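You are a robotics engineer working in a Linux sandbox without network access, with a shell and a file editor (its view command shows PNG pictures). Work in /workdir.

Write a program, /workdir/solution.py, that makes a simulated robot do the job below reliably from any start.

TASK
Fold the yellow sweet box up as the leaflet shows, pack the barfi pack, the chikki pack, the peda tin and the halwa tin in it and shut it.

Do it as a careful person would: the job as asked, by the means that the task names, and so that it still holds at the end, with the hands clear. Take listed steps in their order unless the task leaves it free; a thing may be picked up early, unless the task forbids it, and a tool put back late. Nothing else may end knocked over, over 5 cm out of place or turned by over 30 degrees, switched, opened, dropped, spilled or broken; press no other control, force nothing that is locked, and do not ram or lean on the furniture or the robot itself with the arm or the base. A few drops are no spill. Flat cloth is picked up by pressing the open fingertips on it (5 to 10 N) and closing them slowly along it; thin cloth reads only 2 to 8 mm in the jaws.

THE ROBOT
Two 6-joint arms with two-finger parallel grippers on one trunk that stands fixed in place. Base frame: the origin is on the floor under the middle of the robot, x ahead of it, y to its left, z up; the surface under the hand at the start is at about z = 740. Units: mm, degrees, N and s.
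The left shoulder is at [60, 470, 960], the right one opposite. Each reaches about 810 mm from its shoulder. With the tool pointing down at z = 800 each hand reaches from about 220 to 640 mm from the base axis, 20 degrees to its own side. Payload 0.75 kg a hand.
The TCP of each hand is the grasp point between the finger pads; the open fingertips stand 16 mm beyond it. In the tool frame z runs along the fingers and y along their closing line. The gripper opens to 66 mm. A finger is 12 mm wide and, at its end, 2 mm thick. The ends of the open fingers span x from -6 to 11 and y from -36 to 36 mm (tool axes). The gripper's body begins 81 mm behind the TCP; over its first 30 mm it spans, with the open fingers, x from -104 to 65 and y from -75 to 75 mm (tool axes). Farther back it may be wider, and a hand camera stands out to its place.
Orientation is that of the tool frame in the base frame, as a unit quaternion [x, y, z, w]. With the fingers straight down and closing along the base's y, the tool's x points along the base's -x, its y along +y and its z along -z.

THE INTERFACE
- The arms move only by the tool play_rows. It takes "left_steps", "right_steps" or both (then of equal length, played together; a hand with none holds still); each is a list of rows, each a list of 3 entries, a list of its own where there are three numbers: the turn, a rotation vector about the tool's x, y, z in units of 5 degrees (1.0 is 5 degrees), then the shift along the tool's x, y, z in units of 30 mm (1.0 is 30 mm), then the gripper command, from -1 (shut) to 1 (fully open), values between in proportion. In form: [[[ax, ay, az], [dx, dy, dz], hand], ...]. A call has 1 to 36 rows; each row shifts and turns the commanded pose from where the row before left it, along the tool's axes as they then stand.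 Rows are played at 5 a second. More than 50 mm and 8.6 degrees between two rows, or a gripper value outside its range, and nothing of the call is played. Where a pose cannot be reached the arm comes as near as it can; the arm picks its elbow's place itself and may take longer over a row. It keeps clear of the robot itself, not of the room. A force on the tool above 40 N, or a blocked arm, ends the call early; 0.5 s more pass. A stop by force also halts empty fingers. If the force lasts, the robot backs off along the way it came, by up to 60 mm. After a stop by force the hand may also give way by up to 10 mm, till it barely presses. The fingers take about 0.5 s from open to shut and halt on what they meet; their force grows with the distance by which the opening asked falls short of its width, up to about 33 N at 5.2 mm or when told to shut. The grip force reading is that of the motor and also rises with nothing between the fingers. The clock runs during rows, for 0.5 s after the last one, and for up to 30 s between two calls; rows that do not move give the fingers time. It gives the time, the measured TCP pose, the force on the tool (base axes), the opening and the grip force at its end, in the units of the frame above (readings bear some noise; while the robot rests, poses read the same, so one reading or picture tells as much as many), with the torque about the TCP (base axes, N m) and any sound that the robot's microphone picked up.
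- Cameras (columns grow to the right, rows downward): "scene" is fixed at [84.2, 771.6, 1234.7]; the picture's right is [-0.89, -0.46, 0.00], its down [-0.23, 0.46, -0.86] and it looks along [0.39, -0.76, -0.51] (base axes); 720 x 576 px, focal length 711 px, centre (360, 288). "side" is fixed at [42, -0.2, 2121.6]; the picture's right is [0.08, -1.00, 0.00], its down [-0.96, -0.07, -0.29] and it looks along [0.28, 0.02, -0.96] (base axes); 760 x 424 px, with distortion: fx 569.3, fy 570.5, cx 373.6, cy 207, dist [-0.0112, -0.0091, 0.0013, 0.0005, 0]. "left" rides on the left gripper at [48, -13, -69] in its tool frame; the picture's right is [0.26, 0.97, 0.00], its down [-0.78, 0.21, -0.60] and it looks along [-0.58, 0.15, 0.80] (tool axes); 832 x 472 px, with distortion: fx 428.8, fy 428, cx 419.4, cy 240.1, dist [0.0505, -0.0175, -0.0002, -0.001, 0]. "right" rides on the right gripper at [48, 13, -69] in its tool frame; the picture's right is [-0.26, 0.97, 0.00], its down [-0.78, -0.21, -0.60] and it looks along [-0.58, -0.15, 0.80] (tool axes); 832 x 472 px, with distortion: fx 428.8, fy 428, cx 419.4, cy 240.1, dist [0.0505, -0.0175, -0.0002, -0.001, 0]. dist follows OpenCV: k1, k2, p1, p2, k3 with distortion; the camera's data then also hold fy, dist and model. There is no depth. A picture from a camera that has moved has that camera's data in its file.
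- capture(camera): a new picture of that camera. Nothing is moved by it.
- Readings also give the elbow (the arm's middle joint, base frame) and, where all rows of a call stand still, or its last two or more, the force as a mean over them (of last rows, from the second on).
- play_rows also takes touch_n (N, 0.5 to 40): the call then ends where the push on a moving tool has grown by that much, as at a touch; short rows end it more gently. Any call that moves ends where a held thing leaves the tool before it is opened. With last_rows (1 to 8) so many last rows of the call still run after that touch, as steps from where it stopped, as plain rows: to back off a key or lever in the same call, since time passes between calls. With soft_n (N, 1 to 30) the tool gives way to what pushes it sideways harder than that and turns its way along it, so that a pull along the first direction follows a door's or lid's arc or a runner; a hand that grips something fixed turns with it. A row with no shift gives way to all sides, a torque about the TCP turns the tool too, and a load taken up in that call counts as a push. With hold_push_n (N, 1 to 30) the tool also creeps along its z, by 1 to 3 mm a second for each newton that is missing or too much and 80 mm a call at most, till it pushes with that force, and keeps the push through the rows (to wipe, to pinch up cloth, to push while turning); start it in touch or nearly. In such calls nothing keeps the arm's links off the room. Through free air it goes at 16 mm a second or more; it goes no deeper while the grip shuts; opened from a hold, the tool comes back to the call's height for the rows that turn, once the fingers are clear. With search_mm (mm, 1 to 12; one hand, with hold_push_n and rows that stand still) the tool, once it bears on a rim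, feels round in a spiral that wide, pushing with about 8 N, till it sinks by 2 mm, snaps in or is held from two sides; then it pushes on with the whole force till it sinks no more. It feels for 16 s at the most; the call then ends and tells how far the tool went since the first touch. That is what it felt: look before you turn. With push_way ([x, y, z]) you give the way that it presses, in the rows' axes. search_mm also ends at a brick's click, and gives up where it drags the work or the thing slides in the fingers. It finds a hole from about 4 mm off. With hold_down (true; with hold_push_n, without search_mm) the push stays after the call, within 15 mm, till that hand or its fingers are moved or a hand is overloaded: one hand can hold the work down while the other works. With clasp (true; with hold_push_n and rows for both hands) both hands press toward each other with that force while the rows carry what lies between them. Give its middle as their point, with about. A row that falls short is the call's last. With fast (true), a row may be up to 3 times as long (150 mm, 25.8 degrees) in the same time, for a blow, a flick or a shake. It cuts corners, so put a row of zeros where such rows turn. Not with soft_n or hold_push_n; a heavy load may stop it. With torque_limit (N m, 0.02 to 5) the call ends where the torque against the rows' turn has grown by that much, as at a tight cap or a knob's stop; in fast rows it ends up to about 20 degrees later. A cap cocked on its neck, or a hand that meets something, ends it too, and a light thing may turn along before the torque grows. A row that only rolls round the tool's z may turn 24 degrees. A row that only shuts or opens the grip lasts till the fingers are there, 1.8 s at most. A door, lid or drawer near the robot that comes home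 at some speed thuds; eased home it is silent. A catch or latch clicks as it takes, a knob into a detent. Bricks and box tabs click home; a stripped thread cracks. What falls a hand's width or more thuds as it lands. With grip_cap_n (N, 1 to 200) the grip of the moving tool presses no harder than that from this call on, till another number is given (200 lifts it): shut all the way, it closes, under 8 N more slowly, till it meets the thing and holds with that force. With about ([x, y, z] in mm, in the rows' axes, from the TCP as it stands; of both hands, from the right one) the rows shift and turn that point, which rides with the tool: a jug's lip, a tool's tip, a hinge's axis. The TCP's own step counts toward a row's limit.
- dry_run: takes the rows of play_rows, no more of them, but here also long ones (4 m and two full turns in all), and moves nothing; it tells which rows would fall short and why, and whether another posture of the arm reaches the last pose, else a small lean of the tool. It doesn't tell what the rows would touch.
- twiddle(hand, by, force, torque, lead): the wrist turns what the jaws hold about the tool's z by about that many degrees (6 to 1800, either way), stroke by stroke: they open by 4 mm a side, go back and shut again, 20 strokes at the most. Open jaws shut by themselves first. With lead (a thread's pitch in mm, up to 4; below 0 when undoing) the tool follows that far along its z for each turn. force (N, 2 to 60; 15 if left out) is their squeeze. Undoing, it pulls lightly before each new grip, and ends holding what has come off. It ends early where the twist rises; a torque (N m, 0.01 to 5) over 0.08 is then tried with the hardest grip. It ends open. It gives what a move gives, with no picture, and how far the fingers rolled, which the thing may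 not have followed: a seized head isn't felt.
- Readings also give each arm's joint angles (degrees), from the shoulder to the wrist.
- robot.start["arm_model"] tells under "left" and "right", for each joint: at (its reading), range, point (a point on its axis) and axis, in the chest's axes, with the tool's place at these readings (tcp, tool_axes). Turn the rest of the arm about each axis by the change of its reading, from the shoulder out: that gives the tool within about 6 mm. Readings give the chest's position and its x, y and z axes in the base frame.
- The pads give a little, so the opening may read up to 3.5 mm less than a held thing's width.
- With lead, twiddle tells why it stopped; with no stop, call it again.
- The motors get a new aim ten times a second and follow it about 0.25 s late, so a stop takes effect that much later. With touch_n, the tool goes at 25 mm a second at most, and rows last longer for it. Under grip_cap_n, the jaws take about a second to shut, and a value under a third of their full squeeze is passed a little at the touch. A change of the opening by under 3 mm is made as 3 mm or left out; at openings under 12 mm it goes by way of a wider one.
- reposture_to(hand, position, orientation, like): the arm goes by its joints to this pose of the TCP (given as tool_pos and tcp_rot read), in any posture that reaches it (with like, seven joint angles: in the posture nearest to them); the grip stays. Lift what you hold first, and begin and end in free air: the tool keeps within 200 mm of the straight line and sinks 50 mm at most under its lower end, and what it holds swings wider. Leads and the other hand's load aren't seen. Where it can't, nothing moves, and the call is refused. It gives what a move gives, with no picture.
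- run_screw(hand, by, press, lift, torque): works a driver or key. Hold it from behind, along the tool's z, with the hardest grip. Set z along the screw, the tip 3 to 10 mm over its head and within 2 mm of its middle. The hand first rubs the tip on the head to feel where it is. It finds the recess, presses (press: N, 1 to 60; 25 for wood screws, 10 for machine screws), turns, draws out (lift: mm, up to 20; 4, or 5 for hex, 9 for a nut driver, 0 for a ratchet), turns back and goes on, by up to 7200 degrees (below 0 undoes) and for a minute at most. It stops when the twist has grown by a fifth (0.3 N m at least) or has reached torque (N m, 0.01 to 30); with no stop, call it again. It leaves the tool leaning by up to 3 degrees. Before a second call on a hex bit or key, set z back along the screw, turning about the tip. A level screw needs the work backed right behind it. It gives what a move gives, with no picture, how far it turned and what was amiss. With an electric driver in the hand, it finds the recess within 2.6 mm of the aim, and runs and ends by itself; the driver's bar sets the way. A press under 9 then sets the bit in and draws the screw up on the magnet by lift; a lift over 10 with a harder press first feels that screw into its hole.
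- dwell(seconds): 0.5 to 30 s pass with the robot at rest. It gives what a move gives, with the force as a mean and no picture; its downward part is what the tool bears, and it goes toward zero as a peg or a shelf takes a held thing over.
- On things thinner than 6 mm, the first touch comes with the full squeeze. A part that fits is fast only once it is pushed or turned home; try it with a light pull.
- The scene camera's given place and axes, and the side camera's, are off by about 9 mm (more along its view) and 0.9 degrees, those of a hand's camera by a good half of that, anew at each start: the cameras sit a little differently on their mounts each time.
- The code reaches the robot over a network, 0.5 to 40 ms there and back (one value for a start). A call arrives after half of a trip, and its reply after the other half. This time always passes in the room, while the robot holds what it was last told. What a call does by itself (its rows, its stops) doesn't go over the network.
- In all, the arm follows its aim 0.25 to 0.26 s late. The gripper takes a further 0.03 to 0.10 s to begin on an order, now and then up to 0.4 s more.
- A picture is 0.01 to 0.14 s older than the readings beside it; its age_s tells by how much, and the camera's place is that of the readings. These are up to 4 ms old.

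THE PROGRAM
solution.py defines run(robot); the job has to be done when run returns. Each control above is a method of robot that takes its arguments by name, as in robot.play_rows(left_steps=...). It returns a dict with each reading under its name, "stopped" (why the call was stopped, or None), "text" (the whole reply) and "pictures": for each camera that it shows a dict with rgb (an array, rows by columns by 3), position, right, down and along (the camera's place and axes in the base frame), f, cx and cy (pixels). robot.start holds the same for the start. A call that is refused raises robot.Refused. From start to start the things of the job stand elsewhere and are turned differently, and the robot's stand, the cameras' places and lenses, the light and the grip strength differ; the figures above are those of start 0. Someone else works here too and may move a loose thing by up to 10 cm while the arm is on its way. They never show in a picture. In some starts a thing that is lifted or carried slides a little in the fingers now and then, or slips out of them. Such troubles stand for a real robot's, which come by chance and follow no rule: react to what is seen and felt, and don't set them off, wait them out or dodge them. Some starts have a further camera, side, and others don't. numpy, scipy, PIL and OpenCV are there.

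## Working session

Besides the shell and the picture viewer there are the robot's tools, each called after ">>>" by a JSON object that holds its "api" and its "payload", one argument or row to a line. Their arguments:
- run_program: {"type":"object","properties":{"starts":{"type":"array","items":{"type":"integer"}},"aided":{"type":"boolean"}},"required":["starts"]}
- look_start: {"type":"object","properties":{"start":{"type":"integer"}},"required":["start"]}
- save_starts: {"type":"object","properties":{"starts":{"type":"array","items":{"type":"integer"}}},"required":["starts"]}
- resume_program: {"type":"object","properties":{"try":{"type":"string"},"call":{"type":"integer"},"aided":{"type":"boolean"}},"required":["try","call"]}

Start 0 reads:
time_s: 0.0
left_tool_pos: [317.7, 153.3, 1035.4]
left_tcp_rot: [0.001, 1.0, 0.006, -0.005]
left_wrist_force: [-0.1, -0.1, -0.7]
left_torque: [0.0, -0.01, -0.01]
left_width: 66.0
left_gripper_force: 0.2
left_joint angles: [50.8, 10.2, 0.0, 81.6, 0.1, 89.1, 50.6]
left_elbow: [130.8, 382.9, 1245.1]
right_tool_pos: [273.3, -91.2, 1055.9]
right_tcp_rot: [-0.003, 1.0, -0.006, -0.004]
right_wrist_force: [0.6, 0.1, 0.4]
right_torque: [-0.03, 0.03, 0.0]
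right_width: 66.0
right_gripper_force: 0.0
right_joint angles: [60.5, 15.7, 0.0, 69.9, 0.1, 95.3, 60.2]
right_elbow: [128.1, -349.0, 1232.8]
chest position: [0.2, 0.1, 960.0]
chest axes: [[1.0, 0.0004, 0.0], [-0.0004, 1.0, 0.0], [0.0, 0.0, 1.0]]
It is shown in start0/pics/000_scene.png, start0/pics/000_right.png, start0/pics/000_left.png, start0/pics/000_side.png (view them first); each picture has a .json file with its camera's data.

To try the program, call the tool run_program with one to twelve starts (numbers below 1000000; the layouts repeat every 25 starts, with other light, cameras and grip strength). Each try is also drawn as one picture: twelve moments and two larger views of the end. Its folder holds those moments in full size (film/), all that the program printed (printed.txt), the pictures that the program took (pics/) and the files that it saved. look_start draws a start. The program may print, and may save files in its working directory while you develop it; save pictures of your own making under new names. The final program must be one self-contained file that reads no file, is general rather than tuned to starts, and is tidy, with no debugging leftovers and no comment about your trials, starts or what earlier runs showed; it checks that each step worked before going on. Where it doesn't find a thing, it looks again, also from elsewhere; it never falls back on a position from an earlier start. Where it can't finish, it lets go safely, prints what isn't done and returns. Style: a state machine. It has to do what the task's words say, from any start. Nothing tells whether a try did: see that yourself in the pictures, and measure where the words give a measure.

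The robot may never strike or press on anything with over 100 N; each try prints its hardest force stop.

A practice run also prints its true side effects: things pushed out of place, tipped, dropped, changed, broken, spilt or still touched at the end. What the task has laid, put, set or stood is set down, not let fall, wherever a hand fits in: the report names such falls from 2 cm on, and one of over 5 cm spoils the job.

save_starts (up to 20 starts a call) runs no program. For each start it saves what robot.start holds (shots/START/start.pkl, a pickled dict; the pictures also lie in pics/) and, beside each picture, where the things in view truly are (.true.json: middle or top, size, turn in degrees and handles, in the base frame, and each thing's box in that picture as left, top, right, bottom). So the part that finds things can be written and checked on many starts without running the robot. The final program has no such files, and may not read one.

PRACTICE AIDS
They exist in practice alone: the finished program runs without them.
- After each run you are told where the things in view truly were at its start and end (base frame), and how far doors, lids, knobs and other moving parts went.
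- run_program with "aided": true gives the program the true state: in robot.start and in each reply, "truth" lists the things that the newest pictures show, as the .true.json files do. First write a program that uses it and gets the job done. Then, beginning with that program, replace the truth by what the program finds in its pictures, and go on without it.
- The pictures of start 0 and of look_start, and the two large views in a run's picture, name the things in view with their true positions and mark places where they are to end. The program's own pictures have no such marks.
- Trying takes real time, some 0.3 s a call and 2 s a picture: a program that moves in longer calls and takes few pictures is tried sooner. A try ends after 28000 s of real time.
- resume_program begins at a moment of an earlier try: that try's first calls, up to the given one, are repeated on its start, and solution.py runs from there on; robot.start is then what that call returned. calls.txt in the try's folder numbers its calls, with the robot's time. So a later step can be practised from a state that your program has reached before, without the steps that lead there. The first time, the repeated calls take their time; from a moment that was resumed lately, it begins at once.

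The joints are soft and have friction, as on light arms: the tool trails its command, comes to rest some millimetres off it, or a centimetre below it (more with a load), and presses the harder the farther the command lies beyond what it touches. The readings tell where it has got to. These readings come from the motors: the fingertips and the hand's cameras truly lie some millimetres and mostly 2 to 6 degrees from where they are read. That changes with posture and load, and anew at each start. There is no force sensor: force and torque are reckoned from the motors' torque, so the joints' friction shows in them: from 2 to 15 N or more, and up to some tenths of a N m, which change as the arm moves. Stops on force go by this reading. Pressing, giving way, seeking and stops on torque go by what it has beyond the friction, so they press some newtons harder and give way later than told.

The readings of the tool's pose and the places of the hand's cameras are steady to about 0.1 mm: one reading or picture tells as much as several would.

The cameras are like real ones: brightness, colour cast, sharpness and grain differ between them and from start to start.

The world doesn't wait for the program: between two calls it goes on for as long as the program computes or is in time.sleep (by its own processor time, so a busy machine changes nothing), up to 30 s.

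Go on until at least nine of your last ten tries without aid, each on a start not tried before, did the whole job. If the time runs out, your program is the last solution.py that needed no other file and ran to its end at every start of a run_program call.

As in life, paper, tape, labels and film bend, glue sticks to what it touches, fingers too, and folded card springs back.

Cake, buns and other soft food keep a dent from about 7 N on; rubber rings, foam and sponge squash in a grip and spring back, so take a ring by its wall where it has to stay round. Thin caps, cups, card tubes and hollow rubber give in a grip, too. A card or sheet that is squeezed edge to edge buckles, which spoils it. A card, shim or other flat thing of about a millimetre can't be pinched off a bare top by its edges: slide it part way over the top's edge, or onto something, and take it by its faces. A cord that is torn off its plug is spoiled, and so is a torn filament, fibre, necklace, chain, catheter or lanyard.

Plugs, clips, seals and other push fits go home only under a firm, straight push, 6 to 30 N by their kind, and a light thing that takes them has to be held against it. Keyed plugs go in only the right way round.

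```bash
cd /workdir; ls -laR . | head -60; cat start0/pics/*.json | head -200; nproc; free -g
```

```text
.:
total 16
drwxr-xr-x  4 agent agent 4096 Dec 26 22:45 .
drwxr-xr-x 22 root  root  4096 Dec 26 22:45 ..
drwxr-xr-x  2 agent agent 4096 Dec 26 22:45 pics
drwxr-xr-x  3 agent agent 4096 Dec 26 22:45 start0

./pics:
total 8
drwxr-xr-x 2 agent agent 4096 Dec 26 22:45 .
drwxr-xr-x 4 agent agent 4096 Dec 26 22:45 ..

./start0:
total 12
drwxr-xr-x 3 agent agent 4096 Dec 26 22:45 .
drwxr-xr-x 4 agent agent 4096 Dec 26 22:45 ..
drwxr-xr-x 2 agent agent 4096 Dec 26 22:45 pics

./start0/pics:
total 2076
drwxr-xr-x 2 agent agent   4096 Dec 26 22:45 .
drwxr-xr-x 3 agent agent   4096 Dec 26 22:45 ..
-rw-r--r-- 1 agent agent    274 Jan  1  1970 000_left.json
-rw-r--r-- 1 agent agent 454373 Jan  1  1970 000_left.png
-rw-r--r-- 1 agent agent    277 Jan  1  1970 000_right.json
-rw-r--r-- 1 agent agent 513193 Jan  1  1970 000_right.png
-rw-r--r-- 1 agent agent    196 Jan  1  1970 000_scene.json
-rw-r--r-- 1 agent agent 615508 Jan  1  1970 000_scene.png
-rw-r--r-- 1 agent agent    272 Jan  1  1970 000_side.json
-rw-r--r-- 1 agent agent 511922 Jan  1  1970 000_side.png
{"position": [270.5, 141.0, 1104.5], "right": [-0.2544, 0.967, 0.0158], "down": [0.7829, 0.1964, 0.5903], "along": [0.5676, 0.1625, -0.8071], "f": 428.8, "cx": 419.4, "cy": 240.1, "fy": 428.0, "dist": [0.0505, -0.0175, -0.0002, -0.001, 0], "model": "radial", "age_s": 0.039}{"position": [226.7, -79.0, 1125.8], "right": [0.2498, 0.9682, -0.0134], "down": [0.7827, -0.1937, 0.5915], "along": [0.5702, -0.1582, -0.8062], "f": 428.8, "cx": 419.4, "cy": 240.1, "fy": 428.0, "dist": [0.0505, -0.0175, -0.0002, -0.001, 0], "model": "radial", "age_s": 0.045}{"position": [84.2, 771.6, 1234.7], "right": [-0.8896, -0.4567, 0.0], "down":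 [-0.2341, 0.4559, -0.8587], "along": [0.3922, -0.7639, -0.5125], "f": 711.2, "cx": 360.0, "cy": 288.0, "age_s": 0.038}{"position": [42.0, -0.2, 2121.6], "right": [0.0753, -0.9972, 0.0], "down": [-0.9556, -0.0722, -0.2858], "along": [0.285, 0.0215, -0.9583], "f": 569.3, "cx": 373.6, "cy": 207.0, "fy": 570.5, "dist": [-0.0112, -0.0091, 0.0013, 0.0005, 0], "model": "radial", "age_s": 0.034}2
               total        used        free      shared  buff/cache   available
Mem:               3           0           3           0           0           3
Swap:              0           0           0
```

View /workdir/start0/pics/000_scene.png

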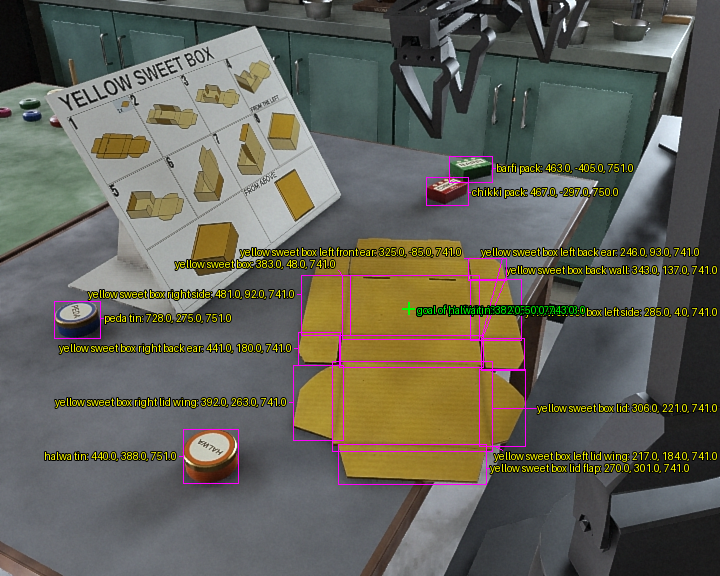

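View /workdir/start0/pics/000_right.png

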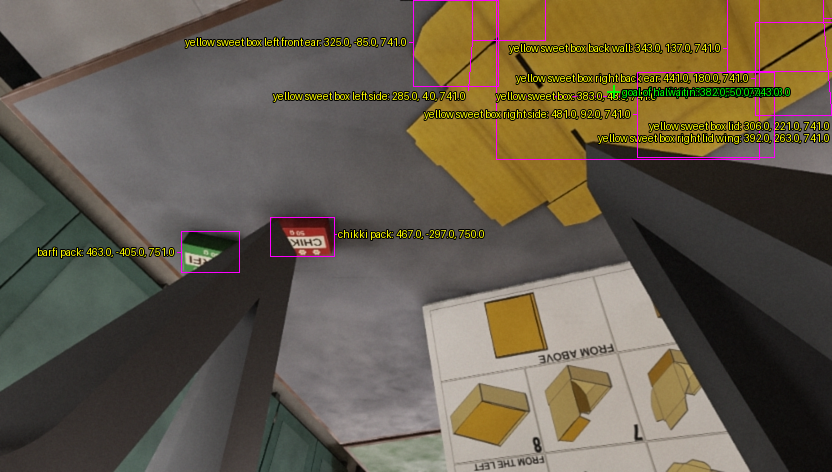

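View /workdir/start0/pics/000_left.png

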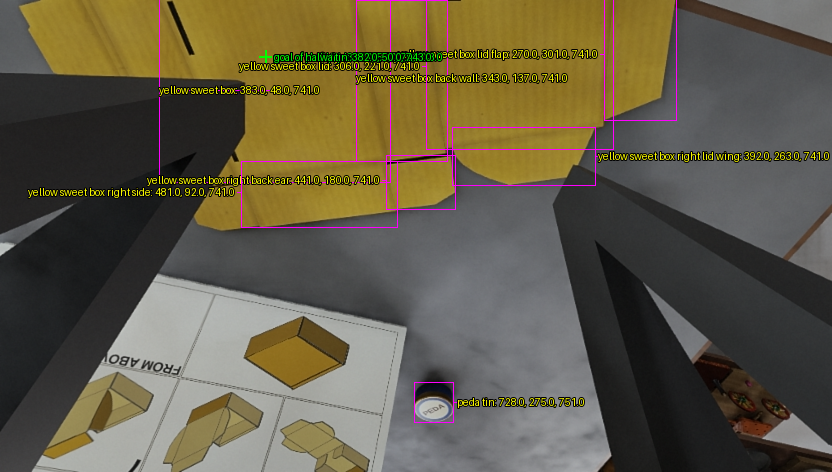

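View /workdir/start0/pics/000_side.png

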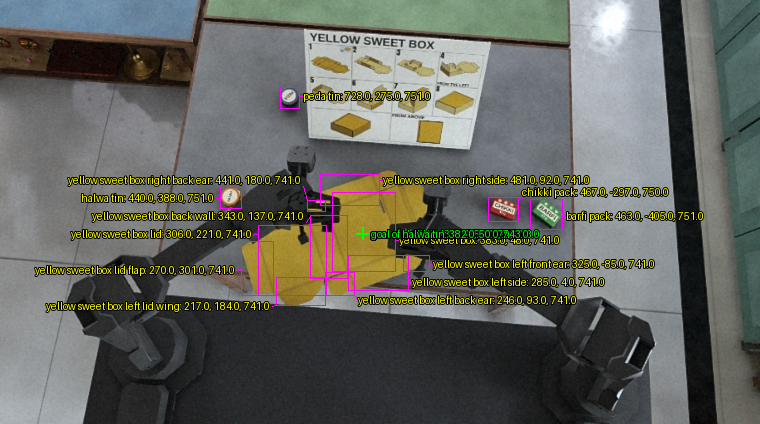

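>>> {"api": "save_starts", "payload": {
  "starts": [0,1,2,3,4,5,6,7,8,9,10,11,12,13,14,15,16,17,18,19]
}}

```text
shots/0: start.pkl, pics/000_scene.true.json, pics/000_right.true.json, pics/000_left.true.json, pics/000_side.true.json
shots/1: start.pkl, pics/000_scene.true.json, pics/000_right.true.json, pics/000_left.true.json, pics/000_side.true.json
shots/2: start.pkl, pics/000_scene.true.json, pics/000_right.true.json, pics/000_left.true.json, pics/000_side.true.json
shots/3: start.pkl, pics/000_scene.true.json, pics/000_right.true.json, pics/000_left.true.json, pics/000_side.true.json
shots/4: start.pkl, pics/000_scene.true.json, pics/000_right.true.json, pics/000_left.true.json, pics/000_side.true.json
shots/5: start.pkl, pics/000_scene.true.json, pics/000_right.true.json, pics/000_left.true.json, pics/000_side.true.json
shots/6: start.pkl, pics/000_scene.true.json, pics/000_right.true.json, pics/000_left.true.json, pics/000_side.true.json
shots/7: start.pkl, pics/000_scene.true.json, pics/000_right.true.json, pics/000_left.true.json, pics/000_side.true.json
shots/8: start.pkl, pics/000_scene.true.json, pics/000_right.true.json, pics/000_left.true.json, pics/000_side.true.json
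shots/9: start.pkl, pics/000_scene.true.json, pics/000_right.true.json, pics/000_left.true.json, pics/000_side.true.json
shots/10: start.pkl, pics/000_scene.true.json, pics/000_right.true.json, pics/000_left.true.json, pics/000_side.true.json
shots/11: start.pkl, pics/000_scene.true.json, pics/000_right.true.json, pics/000_left.true.json, pics/000_side.true.json
shots/12: start.pkl, pics/000_scene.true.json, pics/000_right.true.json, pics/000_left.true.json, pics/000_side.true.json
shots/13: start.pkl, pics/000_scene.true.json, pics/000_right.true.json, pics/000_left.true.json, pics/000_side.true.json
shots/14: start.pkl, pics/000_scene.true.json, pics/000_right.true.json, pics/000_left.true.json, pics/000_side.true.json
shots/15: start.pkl, pics/000_scene.true.json, pics/000_right.true.json, pics/000_left.true.json, pics/000_side.true.json
shots/16: start.pkl, pics/000_scene.true.json, pics/000_right.true.json, pics/000_left.true.json, pics/000_side.true.json
shots/17: start.pkl, pics/000_scene.true.json, pics/000_right.true.json, pics/000_left.true.json, pics/000_side.true.json
shots/18: start.pkl, pics/000_scene.true.json, pics/000_right.true.json, pics/000_left.true.json, pics/000_side.true.json
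shots/19: start.pkl, pics/000_scene.true.json, pics/000_right.true.json, pics/000_left.true.json, pics/000_side.true.json
```

```bash
cd /workdir; ls -R shots | head -40; python3 -c "import sys; print(sys.version)"; pip list 2>/dev/null
```

```text
shots:
0
1
10
11
12
13
14
15
16
17
18
19
2
3
4
5
6
7
8
9

shots/0:
pics
start.pkl

shots/0/pics:
000_left.json
000_left.png
000_left.true.json
000_right.json
000_right.png
000_right.true.json
000_scene.json
000_scene.png
000_scene.true.json
000_side.json
000_side.png
000_side.true.json

3.13.15 (main, Aug  5 2026, 12:25:43) [GCC 15.3.0]
```

>>> {"api": "save_starts", "payload": {
  "starts": [20,21,22,23,24]
}}

```text
shots/20: start.pkl, pics/000_scene.true.json, pics/000_right.true.json, pics/000_left.true.json, pics/000_side.true.json
shots/21: start.pkl, pics/000_scene.true.json, pics/000_right.true.json, pics/000_left.true.json, pics/000_side.true.json
shots/22: start.pkl, pics/000_scene.true.json, pics/000_right.true.json, pics/000_left.true.json, pics/000_side.true.json
shots/23: start.pkl, pics/000_scene.true.json, pics/000_right.true.json, pics/000_left.true.json, pics/000_side.true.json
shots/24: start.pkl, pics/000_scene.true.json, pics/000_right.true.json, pics/000_left.true.json, pics/000_side.true.json
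```

```bash
cd /workdir; cat shots/0/pics/000_scene.true.json; echo; python3 - <<'E'
import pickle, numpy, scipy, cv2, PIL
print(numpy.__version__, scipy.__version__, cv2.__version__, PIL.__version__)
s=pickle.load(open('shots/0/start.pkl','rb'))
for k,v in s.items():
    if k=='pictures':
        for c,p in v.items(): print(c,{a:(b if a!='rgb' else b.shape) for a,b in p.items()})
    else: print(k,':',v)
E
python3 -c "import matplotlib" ; python3 -c "import mujoco"; which gcc g++
```

```text
{"time_s": 0.0, "things": [{"name": "yellow sweet box", "centre": [383.0, 48.0, 741.0], "size": [163.0, 143.0, 3.0], "yaw": 24.0, "tilt": 0, "foot_top_z": [740.0, 743.0], "box": [342, 275, 479, 339]}, {"name": "barfi pack", "centre": [463.0, -405.0, 751.0], "size": [62.0, 44.0, 22.0], "yaw": -125.0, "tilt": 0, "foot_top_z": [740.0, 762.0], "box": [449, 156, 492, 182]}, {"name": "yellow sweet box inside", "top": [382.0, 50.0, 743.0], "size": [136.0, 106.0], "yaw": 24.0}, {"name": "chikki pack", "centre": [467.0, -297.0, 750.0], "size": [62.0, 40.0, 20.0], "yaw": -106.0, "tilt": 0, "foot_top_z": [740.0, 760.0], "box": [426, 177, 468, 205]}, {"name": "peda tin", "centre": [728.0, 275.0, 751.0], "size": [50.0, 50.0, 22.0], "yaw": 142.0, "tilt": 0, "foot_top_z": [740.0, 762.0], "box": [54, 301, 100, 338]}, {"name": "halwa tin", "centre": [440.0, 388.0, 751.0], "size": [50.0, 50.0, 22.0], "yaw": -7.0, "tilt": 0, "foot_top_z": [740.0, 762.0], "box": [183, 429, 238, 483]}, {"name": "yellow sweet box back wall", "centre": [343.0, 137.0, 741.0], "moves": "turns", "axis": [0.91, 0.41, 0.0], "pivot": [354.0, 113.0, 741.0], "now": -0.0, "shut_open": [90.0, 0.0], "box": [339, 335, 483, 367]}, {"name": "yellow sweet box lid", "centre": [306.0, 221.0, 741.0], "moves": "turns", "axis": [0.91, 0.41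, 0.0], "pivot": [333.0, 160.0, 741.0], "now": -0.0, "shut_open": [90.0, 0.0], "box": [332, 361, 492, 451]}, {"name": "yellow sweet box left back ear", "centre": [246.0, 93.0, 741.0], "handles": [[246.0, 117.0, 741.0]], "moves": "turns", "axis": [0.91, 0.41, 0.0], "pivot": [257.0, 66.0, 741.0], "now": 0.0, "shut_open": [90.0, 0.0], "box": [481, 338, 524, 370]}, {"name": "yellow sweet box left lid wing", "centre": [217.0, 184.0, 741.0], "handles": [[197.0, 189.0, 741.0]], "moves": "turns", "axis": [-0.41, 0.91, 0.0], "pivot": [235.0, 189.0, 741.0], "now": 0.0, "shut_open": [90.0, 0.0], "box": [479, 369, 525, 446]}, {"name": "yellow sweet box left front ear", "centre": [325.0, -85.0, 741.0], "handles": [[344.0, -101.0, 741.0]], "moves": "turns", "axis": [-0.91, -0.41, 0.0], "pivot": [313.0, -58.0, 741.0], "now": -0.0, "shut_open": [90.0, 0.0], "box": [468, 258, 506, 280]}, {"name": "yellow sweet box right back ear", "centre": [441.0, 180.0, 741.0], "handles": [[428.0, 198.0, 741.0]], "moves": "turns", "axis": [0.91, 0.41, 0.0], "pivot": [454.0, 154.0, 741.0], "now": 0.0, "shut_open": [90.0, 0.0], "box": [298, 332, 340, 365]}, {"name": "yellow sweet box right lid wing", "centre": [392.0, 263.0, 741.0], "handles": [[402.0, 280.0, 741.0]], "moves": "turns", "axis": [0.41, -0.91, 0.0], "pivot": [376.0, 252.0, 741.0], "now": 0.0, "shut_open": [90.0, 0.0], "box": [293, 365, 343, 440]}, {"name": "yellow sweet box left side", "centre": [285.0, 4.0, 741.0], "moves": "turns", "axis": [-0.41, 0.91, 0.0], "pivot": [309.0, 15.0, 741.0], "now": -0.0, "shut_open": [90.0, 0.0], "box": [470, 279, 521, 340]}, {"name": "yellow sweet box lid flap", "centre": [270.0, 301.0, 741.0], "handles": [[264.0, 313.0, 741.0]], "moves": "turns", "axis": [0.91, 0.41, 0.0], "pivot": [279.0, 281.0, 741.0],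 "now": 0.0, "shut_open": [90.0, 0.0], "box": [338, 444, 486, 484]}, {"name": "yellow sweet box right side", "centre": [481.0, 92.0, 741.0], "moves": "turns", "axis": [0.41, -0.91, 0.0], "pivot": [458.0, 81.0, 741.0], "now": -0.0, "shut_open": [90.0, 0.0], "box": [301, 275, 350, 335]}]}
2.3.5 1.16.1 4.12.0 12.3.0
stopped : None
text : time_s: 0.0
left_tool_pos: [317.7, 153.3, 1035.4]
left_tcp_rot: [0.001, 1.0, 0.006, -0.005]
left_wrist_force: [-0.1, -0.1, -0.7]
left_torque: [0.0, -0.01, -0.01]
left_width: 66.0
left_gripper_force: 0.2
left_joint angles: [50.8, 10.2, 0.0, 81.6, 0.1, 89.1, 50.6]
left_elbow: [130.8, 382.9, 1245.1]
right_tool_pos: [273.3, -91.2, 1055.9]
right_tcp_rot: [-0.003, 1.0, -0.006, -0.004]
right_wrist_force: [0.6, 0.1, 0.4]
right_torque: [-0.03, 0.03, 0.0]
right_width: 66.0
right_gripper_force: 0.0
right_joint angles: [60.5, 15.7, 0.0, 69.9, 0.1, 95.3, 60.2]
right_elbow: [128.1, -349.0, 1232.8]
chest position: [0.2, 0.1, 960.0]
chest axes: [[1.0, 0.0004, 0.0], [-0.0004, 1.0, 0.0], [0.0, 0.0, 1.0]]
time_s : 0.0
left_tool_pos : [317.7, 153.3, 1035.4]
left_tcp_rot : [0.001, 1.0, 0.006, -0.005]
left_wrist_force : [-0.1, -0.1, -0.7]
left_torque : [0.0, -0.01, -0.01]
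left_width : 66.0
left_gripper_force : 0.2
left_joint angles : [50.8, 10.2, 0.0, 81.6, 0.1, 89.1, 50.6]
left_elbow : [130.8, 382.9, 1245.1]
right_tool_pos : [273.3, -91.2, 1055.9]
right_tcp_rot : [-0.003, 1.0, -0.006, -0.004]
right_wrist_force : [0.6, 0.1, 0.4]
right_torque : [-0.03, 0.03, 0.0]
right_width : 66.0
right_gripper_force : 0.0
right_joint angles : [60.5, 15.7, 0.0, 69.9, 0.1, 95.3, 60.2]
right_elbow : [128.1, -349.0, 1232.8]
chest position : [0.2, 0.1, 960.0]
chest axes : [[1.0, 0.0004, 0.0], [-0.0004, 1.0, 0.0], [0.0, 0.0, 1.0]]
scene {'position': array([  84.2,  771.6, 1234.7]), 'right': array([-0.8896, -0.4567,  0.    ]), 'down': array([-0.2341,  0.4559, -0.8587]), 'along': array([ 0.3922, -0.7639, -0.5125]), 'f': 711.2, 'cx': 360.0, 'cy': 288.0, 'age_s': 0.038, 'rgb': (576, 720, 3)}
right {'position': array([ 226.7,  -79. , 1125.8]), 'right': array([ 0.2498,  0.9682, -0.0134]), 'down': array([ 0.7827, -0.1937,  0.5915]), 'along': array([ 0.5702, -0.1582, -0.8062]), 'f': 428.8, 'cx': 419.4, 'cy': 240.1, 'fy': 428.0, 'dist': array([ 0.0505, -0.0175, -0.0002, -0.001 ,  0.    ]), 'model': 'radial', 'age_s': 0.045, 'rgb': (472, 832, 3)}
left {'position': array([ 270.5,  141. , 1104.5]), 'right': array([-0.2544,  0.967 ,  0.0158]), 'down': array([0.7829, 0.1964, 0.5903]), 'along': array([ 0.5676,  0.1625, -0.8071]), 'f': 428.8, 'cx': 419.4, 'cy': 240.1, 'fy': 428.0, 'dist': array([ 0.0505, -0.0175, -0.0002, -0.001 ,  0.    ]), 'model': 'radial', 'age_s': 0.039, 'rgb': (472, 832, 3)}
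side {'position': array([ 4.2000e+01, -2.0000e-01,  2.1216e+03]), 'right': array([ 0.0753, -0.9972,  0.    ]), 'down': array([-0.9556, -0.0722, -0.2858]), 'along': array([ 0.285 ,  0.0215, -0.9583]), 'f': 569.3, 'cx': 373.6, 'cy': 207.0, 'fy': 570.5, 'dist': array([-0.0112, -0.0091,  0.0013,  0.0005,  0.    ]), 'model': 'radial', 'age_s': 0.034, 'rgb': (424, 760, 3)}
arm_model : {'left': {'at': [50.81, 10.23, 0.0, 81.59, 0.11, 89.14, 50.59], 'range': [[-175.0, 175.0], [-104.0, 70.0], [0.0, 0.0], [2.0, 178.0], [-175.0, 175.0], [-105.0, 126.0], [-175.0, 175.0]], 'point': [[60.0, 470.0, -48.0], [60.0, 470.0, 0.0], [60.0, 470.0, 0.0], [130.7, 383.3, 284.7], [257.0, 228.3, 278.3], [320.2, 150.9, 275.1], [318.9, 152.1, 170.4]], 'axis': [[0.0, 0.0, -1.0], [0.7751, 0.6319, 0.0], [0.0, 0.0, 0.0], [0.7751, 0.6319, 0.0], [-0.6315, 0.7747, 0.0319], [0.775, 0.6319, -0.0018], [0.0121, -0.0119, 0.9999]], 'slides': [False, False, False, False, False, False, False], 'tcp': [317.8, 153.2, 75.4], 'tool_axes': [[-0.9999, 0.0029, 0.0113], [0.003, 0.9999, 0.0119], [-0.0113, 0.0119, -0.9999]]}, 'right': {'at': [60.55, 15.7, 0.0, 69.92, 0.14, 95.28, 60.24], 'range': [[-175.0, 175.0], [-104.0, 70.0], [0.0, 0.0], [2.0, 178.0], [-175.0, 175.0], [-105.0, 126.0], [-175.0, 175.0]], 'point': [[60.0, -470.0, -48.0], [60.0, -470.0, 0.0], [60.0, -470.0, 0.0], [128.1, -349.4, 272.7], [226.2, -175.7, 287.9], [275.2, -88.9, 295.6], [274.1, -90.2, 190.8]], 'axis': [[0.0, 0.0, 1.0], [-0.8708, 0.4917, 0.0], [0.0, 0.0, 0.0], [-0.8708, 0.4917, 0.0], [0.4902, 0.8682, 0.0763], [-0.8709, 0.4915, 0.0025], [-0.0099, -0.0125, -0.9999]], 'slides': [False, False, False, False, False, False, False], 'tcp': [273.3, -91.4, 95.9], 'tool_axes': [[-0.9999, -0.0047, 0.0092], [-0.0048, 0.9999, -0.0124], [-0.0091, -0.0125, -0.9999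]]}}Traceback (most recent call last):
  File "<string>", line 1, in <module>
    import matplotlib
ModuleNotFoundError: No module named 'matplotlib'
which: no gcc in (/usr/local/sbin:/usr/local/bin:/usr/sbin:/usr/bin:/sbin:/bin)
which: no g++ in (/usr/local/sbin:/usr/local/bin:/usr/sbin:/usr/bin:/sbin:/bin)
```

View /workdir/shots/0/pics/000_scene.png

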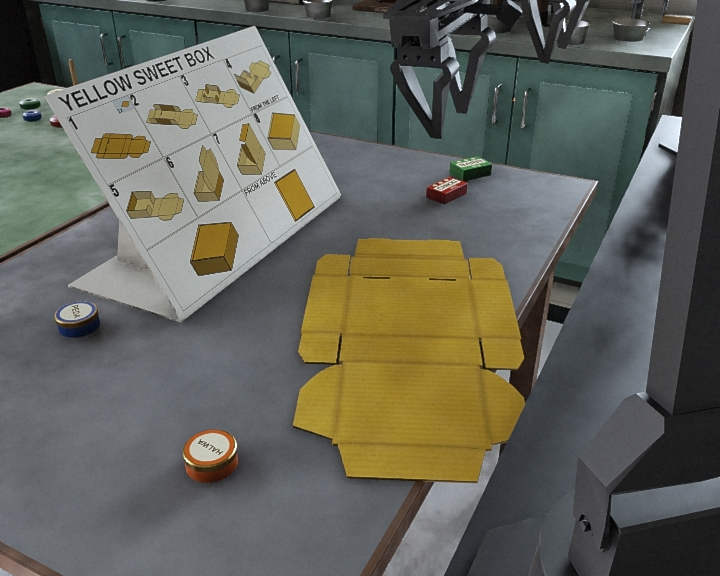

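```bash
cd /workdir; mkdir -p dev v; python3 - <<'E'
import pickle, json, glob, os, numpy as np, cv2
for i in range(25):
    s=pickle.load(open(f'shots/{i}/start.pkl','rb'))
    T={}
    for f in glob.glob(f'shots/{i}/pics/*.true.json'):
        for t in json.load(open(f))['things']: T[t['name']]=t
    b=T['yellow sweet box']
    print(i, list(s['pictures']), 'box',b['centre'],b['size'],b['yaw'], 'inside', T.get('yellow sweet box inside',{}).get('size'))
    print('    ',[(n[:5],T[n]['centre'],T[n]['size'],T[n]['yaw']) for n in T if 'sweet' not in n])
    print('    ', s['pictures']['scene']['position'], s['pictures']['scene']['along'], s['pictures']['scene']['rgb'].shape, s['pictures']['scene']['f'], s['chest position'])
    if i==0: print(list(T))
ims=[cv2.resize(cv2.imread(f'shots/{i}/pics/000_scene.png'),(480,384),interpolation=cv2.INTER_AREA) for i in range(25)]
for i,im in enumerate(ims): cv2.putText(im,str(i),(5,25),0,0.9,(0,0,255),2)
for k in range(3):
    g=ims[k*9:k*9+9]; g+= [np.zeros_like(ims[0])]*(9-len(g))
    cv2.imwrite(f'v/m{k}.png',np.vstack([np.hstack(g[r*3:r*3+3]) for r in range(3)]))
E
```

```text
0 ['scene', 'right', 'left', 'side'] box [383.0, 48.0, 741.0] [163.0, 143.0, 3.0] 24.0 inside [136.0, 106.0]
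     [('barfi', [463.0, -405.0, 751.0], [62.0, 44.0, 22.0], -125.0), ('chikk', [467.0, -297.0, 750.0], [62.0, 40.0, 20.0], -106.0), ('peda ', [728.0, 275.0, 751.0], [50.0, 50.0, 22.0], 142.0), ('halwa', [440.0, 388.0, 751.0], [50.0, 50.0, 22.0], -7.0)]
     [  84.2  771.6 1234.7] [ 0.3922 -0.7639 -0.5125] (576, 720, 3) 711.2 [0.2, 0.1, 960.0]
['yellow sweet box', 'barfi pack', 'yellow sweet box inside', 'chikki pack', 'peda tin', 'halwa tin', 'yellow sweet box back wall', 'yellow sweet box lid', 'yellow sweet box left back ear', 'yellow sweet box left lid wing', 'yellow sweet box left front ear', 'yellow sweet box right back ear', 'yellow sweet box right lid wing', 'yellow sweet box left side', 'yellow sweet box lid flap', 'yellow sweet box right side']
1 ['scene', 'right', 'left', 'side'] box [462.0, -43.0, 741.0] [163.0, 143.0, 3.0] -178.0 inside [136.0, 106.0]
     [('barfi', [406.0, -399.0, 751.0], [62.0, 44.0, 22.0], 127.0), ('chikk', [589.0, -343.0, 750.0], [62.0, 40.0, 20.0], -156.0), ('peda ', [383.0, 247.0, 751.0], [50.0, 50.0, 22.0], 31.0), ('halwa', [471.0, 318.0, 751.0], [50.0, 50.0, 22.0], -122.0)]
     [ 188.2 -842.9 1188.2] [ 0.2887  0.8645 -0.4115] (576, 720, 3) 714.6 [0.0, -0.1, 960.0]
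2 ['scene', 'right', 'left', 'side'] box [481.0, -45.0, 741.0] [163.0, 143.0, 3.0] -2.0 inside [136.0, 106.0]
     [('barfi', [458.0, -296.0, 751.0], [62.0, 44.0, 22.0], -58.0), ('chikk', [691.0, -195.0, 750.0], [62.0, 40.0, 20.0], -165.0), ('peda ', [585.0, 444.0, 751.0], [50.0, 50.0, 22.0], 37.0), ('halwa', [490.0, 383.0, 751.0], [50.0, 50.0, 22.0], 15.0)]
     [ 263.2 1255.3 1151. ] [ 0.2005 -0.9495 -0.2415] (576, 720, 3) 791.3 [0.1, 0.1, 960.1]
3 ['scene', 'right', 'left', 'side'] box [423.0, 17.0, 741.0] [163.0, 143.0, 3.0] 31.0 inside [136.0, 106.0]
     [('barfi', [414.0, -290.0, 751.0], [62.0, 44.0, 22.0], -146.0), ('chikk', [588.0, -298.0, 750.0], [62.0, 40.0, 20.0], -83.0), ('peda ', [430.0, 362.0, 751.0], [50.0, 50.0, 22.0], -12.0), ('halwa', [621.0, 384.0, 751.0], [50.0, 50.0, 22.0], 40.0)]
     [  98.8 -772.3 1089.8] [ 0.423   0.8605 -0.2839] (576, 720, 3) 759.7 [-0.0, -0.2, 959.8]
4 ['scene', 'right', 'left', 'side'] box [381.0, -28.0, 741.0] [163.0, 143.0, 3.0] 13.0 inside [136.0, 106.0]
     [('barfi', [377.0, -422.0, 751.0], [62.0, 44.0, 22.0], -134.0), ('chikk', [495.0, -452.0, 750.0], [62.0, 40.0, 20.0], -146.0), ('peda ', [536.0, 279.0, 751.0], [50.0, 50.0, 22.0], -115.0), ('halwa', [580.0, 379.0, 751.0], [50.0, 50.0, 22.0], -88.0)]
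     [ 349.4  823.4 1277.7] [ 0.0829 -0.8642 -0.4963] (576, 720, 3) 641.3 [-0.0, 0.0, 960.0]
5 ['scene', 'right', 'left', 'side'] box [417.0, 35.0, 741.0] [163.0, 143.0, 3.0] -30.0 inside [136.0, 106.0]
     [('barfi', [331.0, -398.0, 751.0], [62.0, 44.0, 22.0], -109.0), ('chikk', [494.0, -306.0, 750.0], [62.0, 40.0, 20.0], 118.0), ('peda ', [520.0, 356.0, 751.0], [50.0, 50.0, 22.0], -73.0), ('halwa', [342.0, 288.0, 751.0], [50.0, 50.0, 22.0], -138.0)]
     [ 118.4  766.2 1267.5] [ 0.3733 -0.7961 -0.4763] (576, 720, 3) 723.5 [-0.1, -0.0, 960.2]
6 ['scene', 'right', 'left', 'side'] box [452.0, -90.0, 741.0] [163.0, 143.0, 3.0] 28.0 inside [136.0, 106.0]
     [('barfi', [431.0, -435.0, 751.0], [62.0, 44.0, 22.0], -175.0), ('chikk', [326.0, -334.0, 750.0], [62.0, 40.0, 20.0], 68.0), ('peda ', [360.0, 347.0, 751.0], [50.0, 50.0, 22.0], -160.0), ('halwa', [334.0, 253.0, 751.0], [50.0, 50.0, 22.0], 147.0)]
     [  67.8 -848.4 1104.6] [ 0.4337  0.8437 -0.3163] (576, 720, 3) 791.3 [-0.0, 0.0, 960.1]
7 ['scene', 'right', 'left', 'side'] box [424.0, -110.0, 741.0] [163.0, 143.0, 3.0] 0.0 inside [136.0, 106.0]
     [('barfi', [273.0, -371.0, 751.0], [62.0, 44.0, 22.0], 83.0), ('chikk', [479.0, -457.0, 750.0], [62.0, 40.0, 20.0], -19.0), ('peda ', [383.0, 248.0, 751.0], [50.0, 50.0, 22.0], -97.0), ('halwa', [255.0, 262.0, 751.0], [50.0, 50.0, 22.0], -158.0)]
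     [ 138.8 -914.2 1268.5] [ 0.299   0.8356 -0.4608] (576, 720, 3) 760.5 [0.0, 0.2, 960.0]
8 ['scene', 'right', 'left', 'side'] box [423.0, -68.0, 741.0] [163.0, 143.0, 3.0] 0.0 inside [136.0, 106.0]
     [('barfi', [489.0, -401.0, 751.0], [62.0, 44.0, 22.0], -99.0), ('chikk', [600.0, -330.0, 750.0], [62.0, 40.0, 20.0], 40.0), ('peda ', [649.0, 301.0, 751.0], [50.0, 50.0, 22.0], 93.0), ('halwa', [472.0, 346.0, 751.0], [50.0, 50.0, 22.0], -29.0)]
     [ 210.8 -869.7 1072.5] [ 0.2875  0.914  -0.2864] (576, 720, 3) 773.0 [0.2, 0.0, 960.0]
9 ['scene', 'right', 'left', 'side'] box [457.0, -111.0, 741.0] [163.0, 143.0, 3.0] -10.0 inside [136.0, 106.0]
     [('barfi', [644.0, -427.0, 751.0], [62.0, 44.0, 22.0], 45.0), ('chikk', [443.0, -365.0, 750.0], [62.0, 40.0, 20.0], -69.0), ('peda ', [435.0, 243.0, 751.0], [50.0, 50.0, 22.0], 167.0), ('halwa', [590.0, 332.0, 751.0], [50.0, 50.0, 22.0], -38.0)]
     [  12.8 -800.4 1242.7] [ 0.5962  0.6907 -0.4092] (576, 720, 3) 791.3 [0.0, 0.2, 960.1]
10 ['scene', 'right', 'left', 'side'] box [434.0, -116.0, 741.0] [163.0, 143.0, 3.0] 12.0 inside [136.0, 106.0]
     [('barfi', [447.0, -443.0, 751.0], [62.0, 44.0, 22.0], -180.0), ('chikk', [638.0, -434.0, 750.0], [62.0, 40.0, 20.0], 126.0), ('peda ', [523.0, 320.0, 751.0], [50.0, 50.0, 22.0], 35.0), ('halwa', [334.0, 274.0, 751.0], [50.0, 50.0, 22.0], -97.0)]
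     [ 249.7  859.4 1196.5] [ 0.0872 -0.918  -0.3869] (576, 720, 3) 774.1 [0.1, 0.1, 959.9]
11 ['scene', 'right', 'left', 'side'] box [477.0, -68.0, 741.0] [163.0, 143.0, 3.0] 22.0 inside [136.0, 106.0]
     [('barfi', [383.0, -371.0, 751.0], [62.0, 44.0, 22.0], 85.0), ('chikk', [621.0, -398.0, 750.0], [62.0, 40.0, 20.0], -154.0), ('peda ', [543.0, 289.0, 751.0], [50.0, 50.0, 22.0], 105.0), ('halwa', [659.0, 149.0, 751.0], [50.0, 50.0, 22.0], 12.0)]
     [  154.  -1217.8  1096.3] [ 0.3082  0.9318 -0.1915] (576, 720, 3) 791.3 [0.1, -0.0, 960.0]
12 ['scene', 'right', 'left', 'side'] box [398.0, -97.0, 741.0] [163.0, 143.0, 3.0] -25.0 inside [136.0, 106.0]
     [('barfi', [507.0, -298.0, 751.0], [62.0, 44.0, 22.0], 14.0), ('chikk', [494.0, -445.0, 750.0], [62.0, 40.0, 20.0], -92.0), ('peda ', [468.0, 346.0, 751.0], [50.0, 50.0, 22.0], 108.0), ('halwa', [276.0, 226.0, 751.0], [50.0, 50.0, 22.0], -4.0)]
     [ 319.6  814.5 1241.1] [-0.0141 -0.8788 -0.4769] (576, 720, 3) 620.4 [0.0, 0.1, 959.9]
13 ['scene', 'right', 'left', 'side'] box [408.0, 91.0, 741.0] [163.0, 143.0, 3.0] -165.0 inside [136.0, 106.0]
     [('barfi', [348.0, -486.0, 751.0], [62.0, 44.0, 22.0], 25.0), ('chikk', [358.0, -345.0, 750.0], [62.0, 40.0, 20.0], 7.0), ('peda ', [390.0, 305.0, 751.0], [50.0, 50.0, 22.0], -169.0), ('halwa', [698.0, 348.0, 751.0], [50.0, 50.0, 22.0], 164.0)]
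     [ 147.1 1200.  1184.7] [ 0.2586 -0.9299 -0.2616] (576, 720, 3) 791.3 [-0.2, 0.0, 960.0]
14 ['scene', 'right', 'left', 'side'] box [407.0, -36.0, 741.0] [163.0, 143.0, 3.0] 32.0 inside [136.0, 106.0]
     [('barfi', [323.0, -366.0, 751.0], [62.0, 44.0, 22.0], -104.0), ('chikk', [641.0, -400.0, 750.0], [62.0, 40.0, 20.0], 0.0), ('peda ', [493.0, 300.0, 751.0], [50.0, 50.0, 22.0], -91.0), ('halwa', [421.0, 371.0, 751.0], [50.0, 50.0, 22.0], -90.0)]
     [  72.7 -881.9 1054.5] [ 0.4567  0.8548 -0.2465] (576, 720, 3) 694.8 [0.0, -0.0, 959.8]
15 ['scene', 'right', 'left', 'side'] box [411.0, -100.0, 741.0] [163.0, 143.0, 3.0] 25.0 inside [136.0, 106.0]
     [('barfi', [260.0, -327.0, 751.0], [62.0, 44.0, 22.0], -118.0), ('chikk', [498.0, -320.0, 750.0], [62.0, 40.0, 20.0], -57.0), ('peda ', [269.0, 257.0, 751.0], [50.0, 50.0, 22.0], 82.0), ('halwa', [280.0, 412.0, 751.0], [50.0, 50.0, 22.0], -146.0)]
     [ 331.8 -845.  1173.9] [ 0.1216  0.9116 -0.3926] (576, 720, 3) 722.8 [0.0, 0.2, 960.0]
16 ['scene', 'right', 'left', 'side'] box [392.0, -33.0, 741.0] [163.0, 143.0, 3.0] 32.0 inside [136.0, 106.0]
     [('barfi', [351.0, -310.0, 751.0], [62.0, 44.0, 22.0], 18.0), ('chikk', [459.0, -300.0, 750.0], [62.0, 40.0, 20.0], 171.0), ('peda ', [421.0, 297.0, 751.0], [50.0, 50.0, 22.0], 98.0), ('halwa', [599.0, 259.0, 751.0], [50.0, 50.0, 22.0], -72.0)]
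     [ 152.2  773.3 1154.1] [ 0.3016 -0.8708 -0.3883] (576, 720, 3) 712.9 [0.1, 0.2, 959.8]
17 ['scene', 'right', 'left', 'side'] box [434.0, 8.0, 741.0] [163.0, 143.0, 3.0] -151.0 inside [136.0, 106.0]
     [('barfi', [412.0, -322.0, 751.0], [62.0, 44.0, 22.0], -109.0), ('chikk', [653.0, -400.0, 750.0], [62.0, 40.0, 20.0], -80.0), ('peda ', [543.0, 407.0, 751.0], [50.0, 50.0, 22.0], -70.0), ('halwa', [585.0, 283.0, 751.0], [50.0, 50.0, 22.0], -109.0)]
     [ 371.3 -893.  1182.7] [ 0.1439  0.9098 -0.3893] (576, 720, 3) 753.7 [0.0, -0.0, 960.1]
18 ['scene', 'right', 'left', 'side'] box [443.0, -51.0, 741.0] [163.0, 143.0, 3.0] -17.0 inside [136.0, 106.0]
     [('barfi', [417.0, -397.0, 751.0], [62.0, 44.0, 22.0], 49.0), ('chikk', [536.0, -305.0, 750.0], [62.0, 40.0, 20.0], -164.0), ('peda ', [474.0, 358.0, 751.0], [50.0, 50.0, 22.0], -38.0), ('halwa', [597.0, 394.0, 751.0], [50.0, 50.0, 22.0], 76.0)]
     [  45.8 1178.7 1141.5] [ 0.3486 -0.9106 -0.2221] (576, 720, 3) 791.3 [-0.1, -0.0, 960.0]
19 ['scene', 'right', 'left', 'side'] box [470.0, -41.0, 741.0] [163.0, 143.0, 3.0] -162.0 inside [136.0, 106.0]
     [('barfi', [378.0, -393.0, 751.0], [62.0, 44.0, 22.0], 90.0), ('chikk', [384.0, -482.0, 750.0], [62.0, 40.0, 20.0], -2.0), ('peda ', [494.0, 317.0, 751.0], [50.0, 50.0, 22.0], -177.0), ('halwa', [378.0, 230.0, 751.0], [50.0, 50.0, 22.0], -83.0)]
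     [ 165.  -930.1 1255.1] [ 0.249   0.8454 -0.4725] (576, 720, 3) 703.9 [0.0, 0.1, 960.1]
20 ['scene', 'right', 'left', 'side'] box [408.0, -51.0, 741.0] [163.0, 143.0, 3.0] -15.0 inside [136.0, 106.0]
     [('barfi', [351.0, -342.0, 751.0], [62.0, 44.0, 22.0], -12.0), ('chikk', [542.0, -381.0, 750.0], [62.0, 40.0, 20.0], -22.0), ('peda ', [412.0, 337.0, 751.0], [50.0, 50.0, 22.0], 67.0), ('halwa', [623.0, 347.0, 751.0], [50.0, 50.0, 22.0], 53.0)]
     [ 226.7 -843.7 1211.9] [ 0.2295  0.8788 -0.4184] (576, 720, 3) 728.6 [-0.1, -0.1, 960.0]
21 ['scene', 'right', 'left', 'side'] box [370.0, -77.0, 741.0] [163.0, 143.0, 3.0] 7.0 inside [136.0, 106.0]
     [('barfi', [404.0, -307.0, 751.0], [62.0, 44.0, 22.0], 23.0), ('chikk', [509.0, -328.0, 750.0], [62.0, 40.0, 20.0], 89.0), ('peda ', [336.0, 309.0, 751.0], [50.0, 50.0, 22.0], 85.0), ('halwa', [435.0, 345.0, 751.0], [50.0, 50.0, 22.0], 28.0)]
     [  30.4 -705.5 1246.5] [ 0.4958  0.7203 -0.485 ] (576, 720, 3) 791.3 [-0.1, -0.1, 959.7]
22 ['scene', 'right', 'left', 'side'] box [469.0, -41.0, 741.0] [163.0, 143.0, 3.0] -175.0 inside [136.0, 106.0]
     [('barfi', [353.0, -371.0, 751.0], [62.0, 44.0, 22.0], 134.0), ('chikk', [470.0, -476.0, 750.0], [62.0, 40.0, 20.0], 173.0), ('peda ', [383.0, 290.0, 751.0], [50.0, 50.0, 22.0], 2.0), ('halwa', [601.0, 261.0, 751.0], [50.0, 50.0, 22.0], -42.0)]
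     [  37.7 -876.1 1142.5] [ 0.4677  0.8036 -0.3682] (576, 720, 3) 791.3 [-0.1, -0.1, 960.0]
23 ['scene', 'right', 'left', 'side'] box [348.0, -36.0, 741.0] [163.0, 143.0, 3.0] -27.0 inside [136.0, 106.0]
     [('barfi', [401.0, -352.0, 751.0], [62.0, 44.0, 22.0], -51.0), ('chikk', [495.0, -313.0, 750.0], [62.0, 40.0, 20.0], 141.0), ('peda ', [483.0, 292.0, 751.0], [50.0, 50.0, 22.0], -30.0), ('halwa', [294.0, 324.0, 751.0], [50.0, 50.0, 22.0], -160.0)]
     [ 203.1  827.3 1178.8] [ 0.177  -0.8993 -0.3999] (576, 720, 3) 734.4 [0.1, 0.0, 959.9]
24 ['scene', 'right', 'left', 'side'] box [435.0, -86.0, 741.0] [163.0, 143.0, 3.0] -6.0 inside [136.0, 106.0]
     [('barfi', [534.0, -425.0, 751.0], [62.0, 44.0, 22.0], 9.0), ('chikk', [413.0, -314.0, 750.0], [62.0, 40.0, 20.0], 46.0), ('peda ', [403.0, 358.0, 751.0], [50.0, 50.0, 22.0], 86.0), ('halwa', [282.0, 283.0, 751.0], [50.0, 50.0, 22.0], 31.0)]
     [ 187.2  885.3 1057.7] [ 0.2166 -0.9433 -0.2515] (576, 720, 3) 791.3 [0.1, -0.0, 960.1]
```

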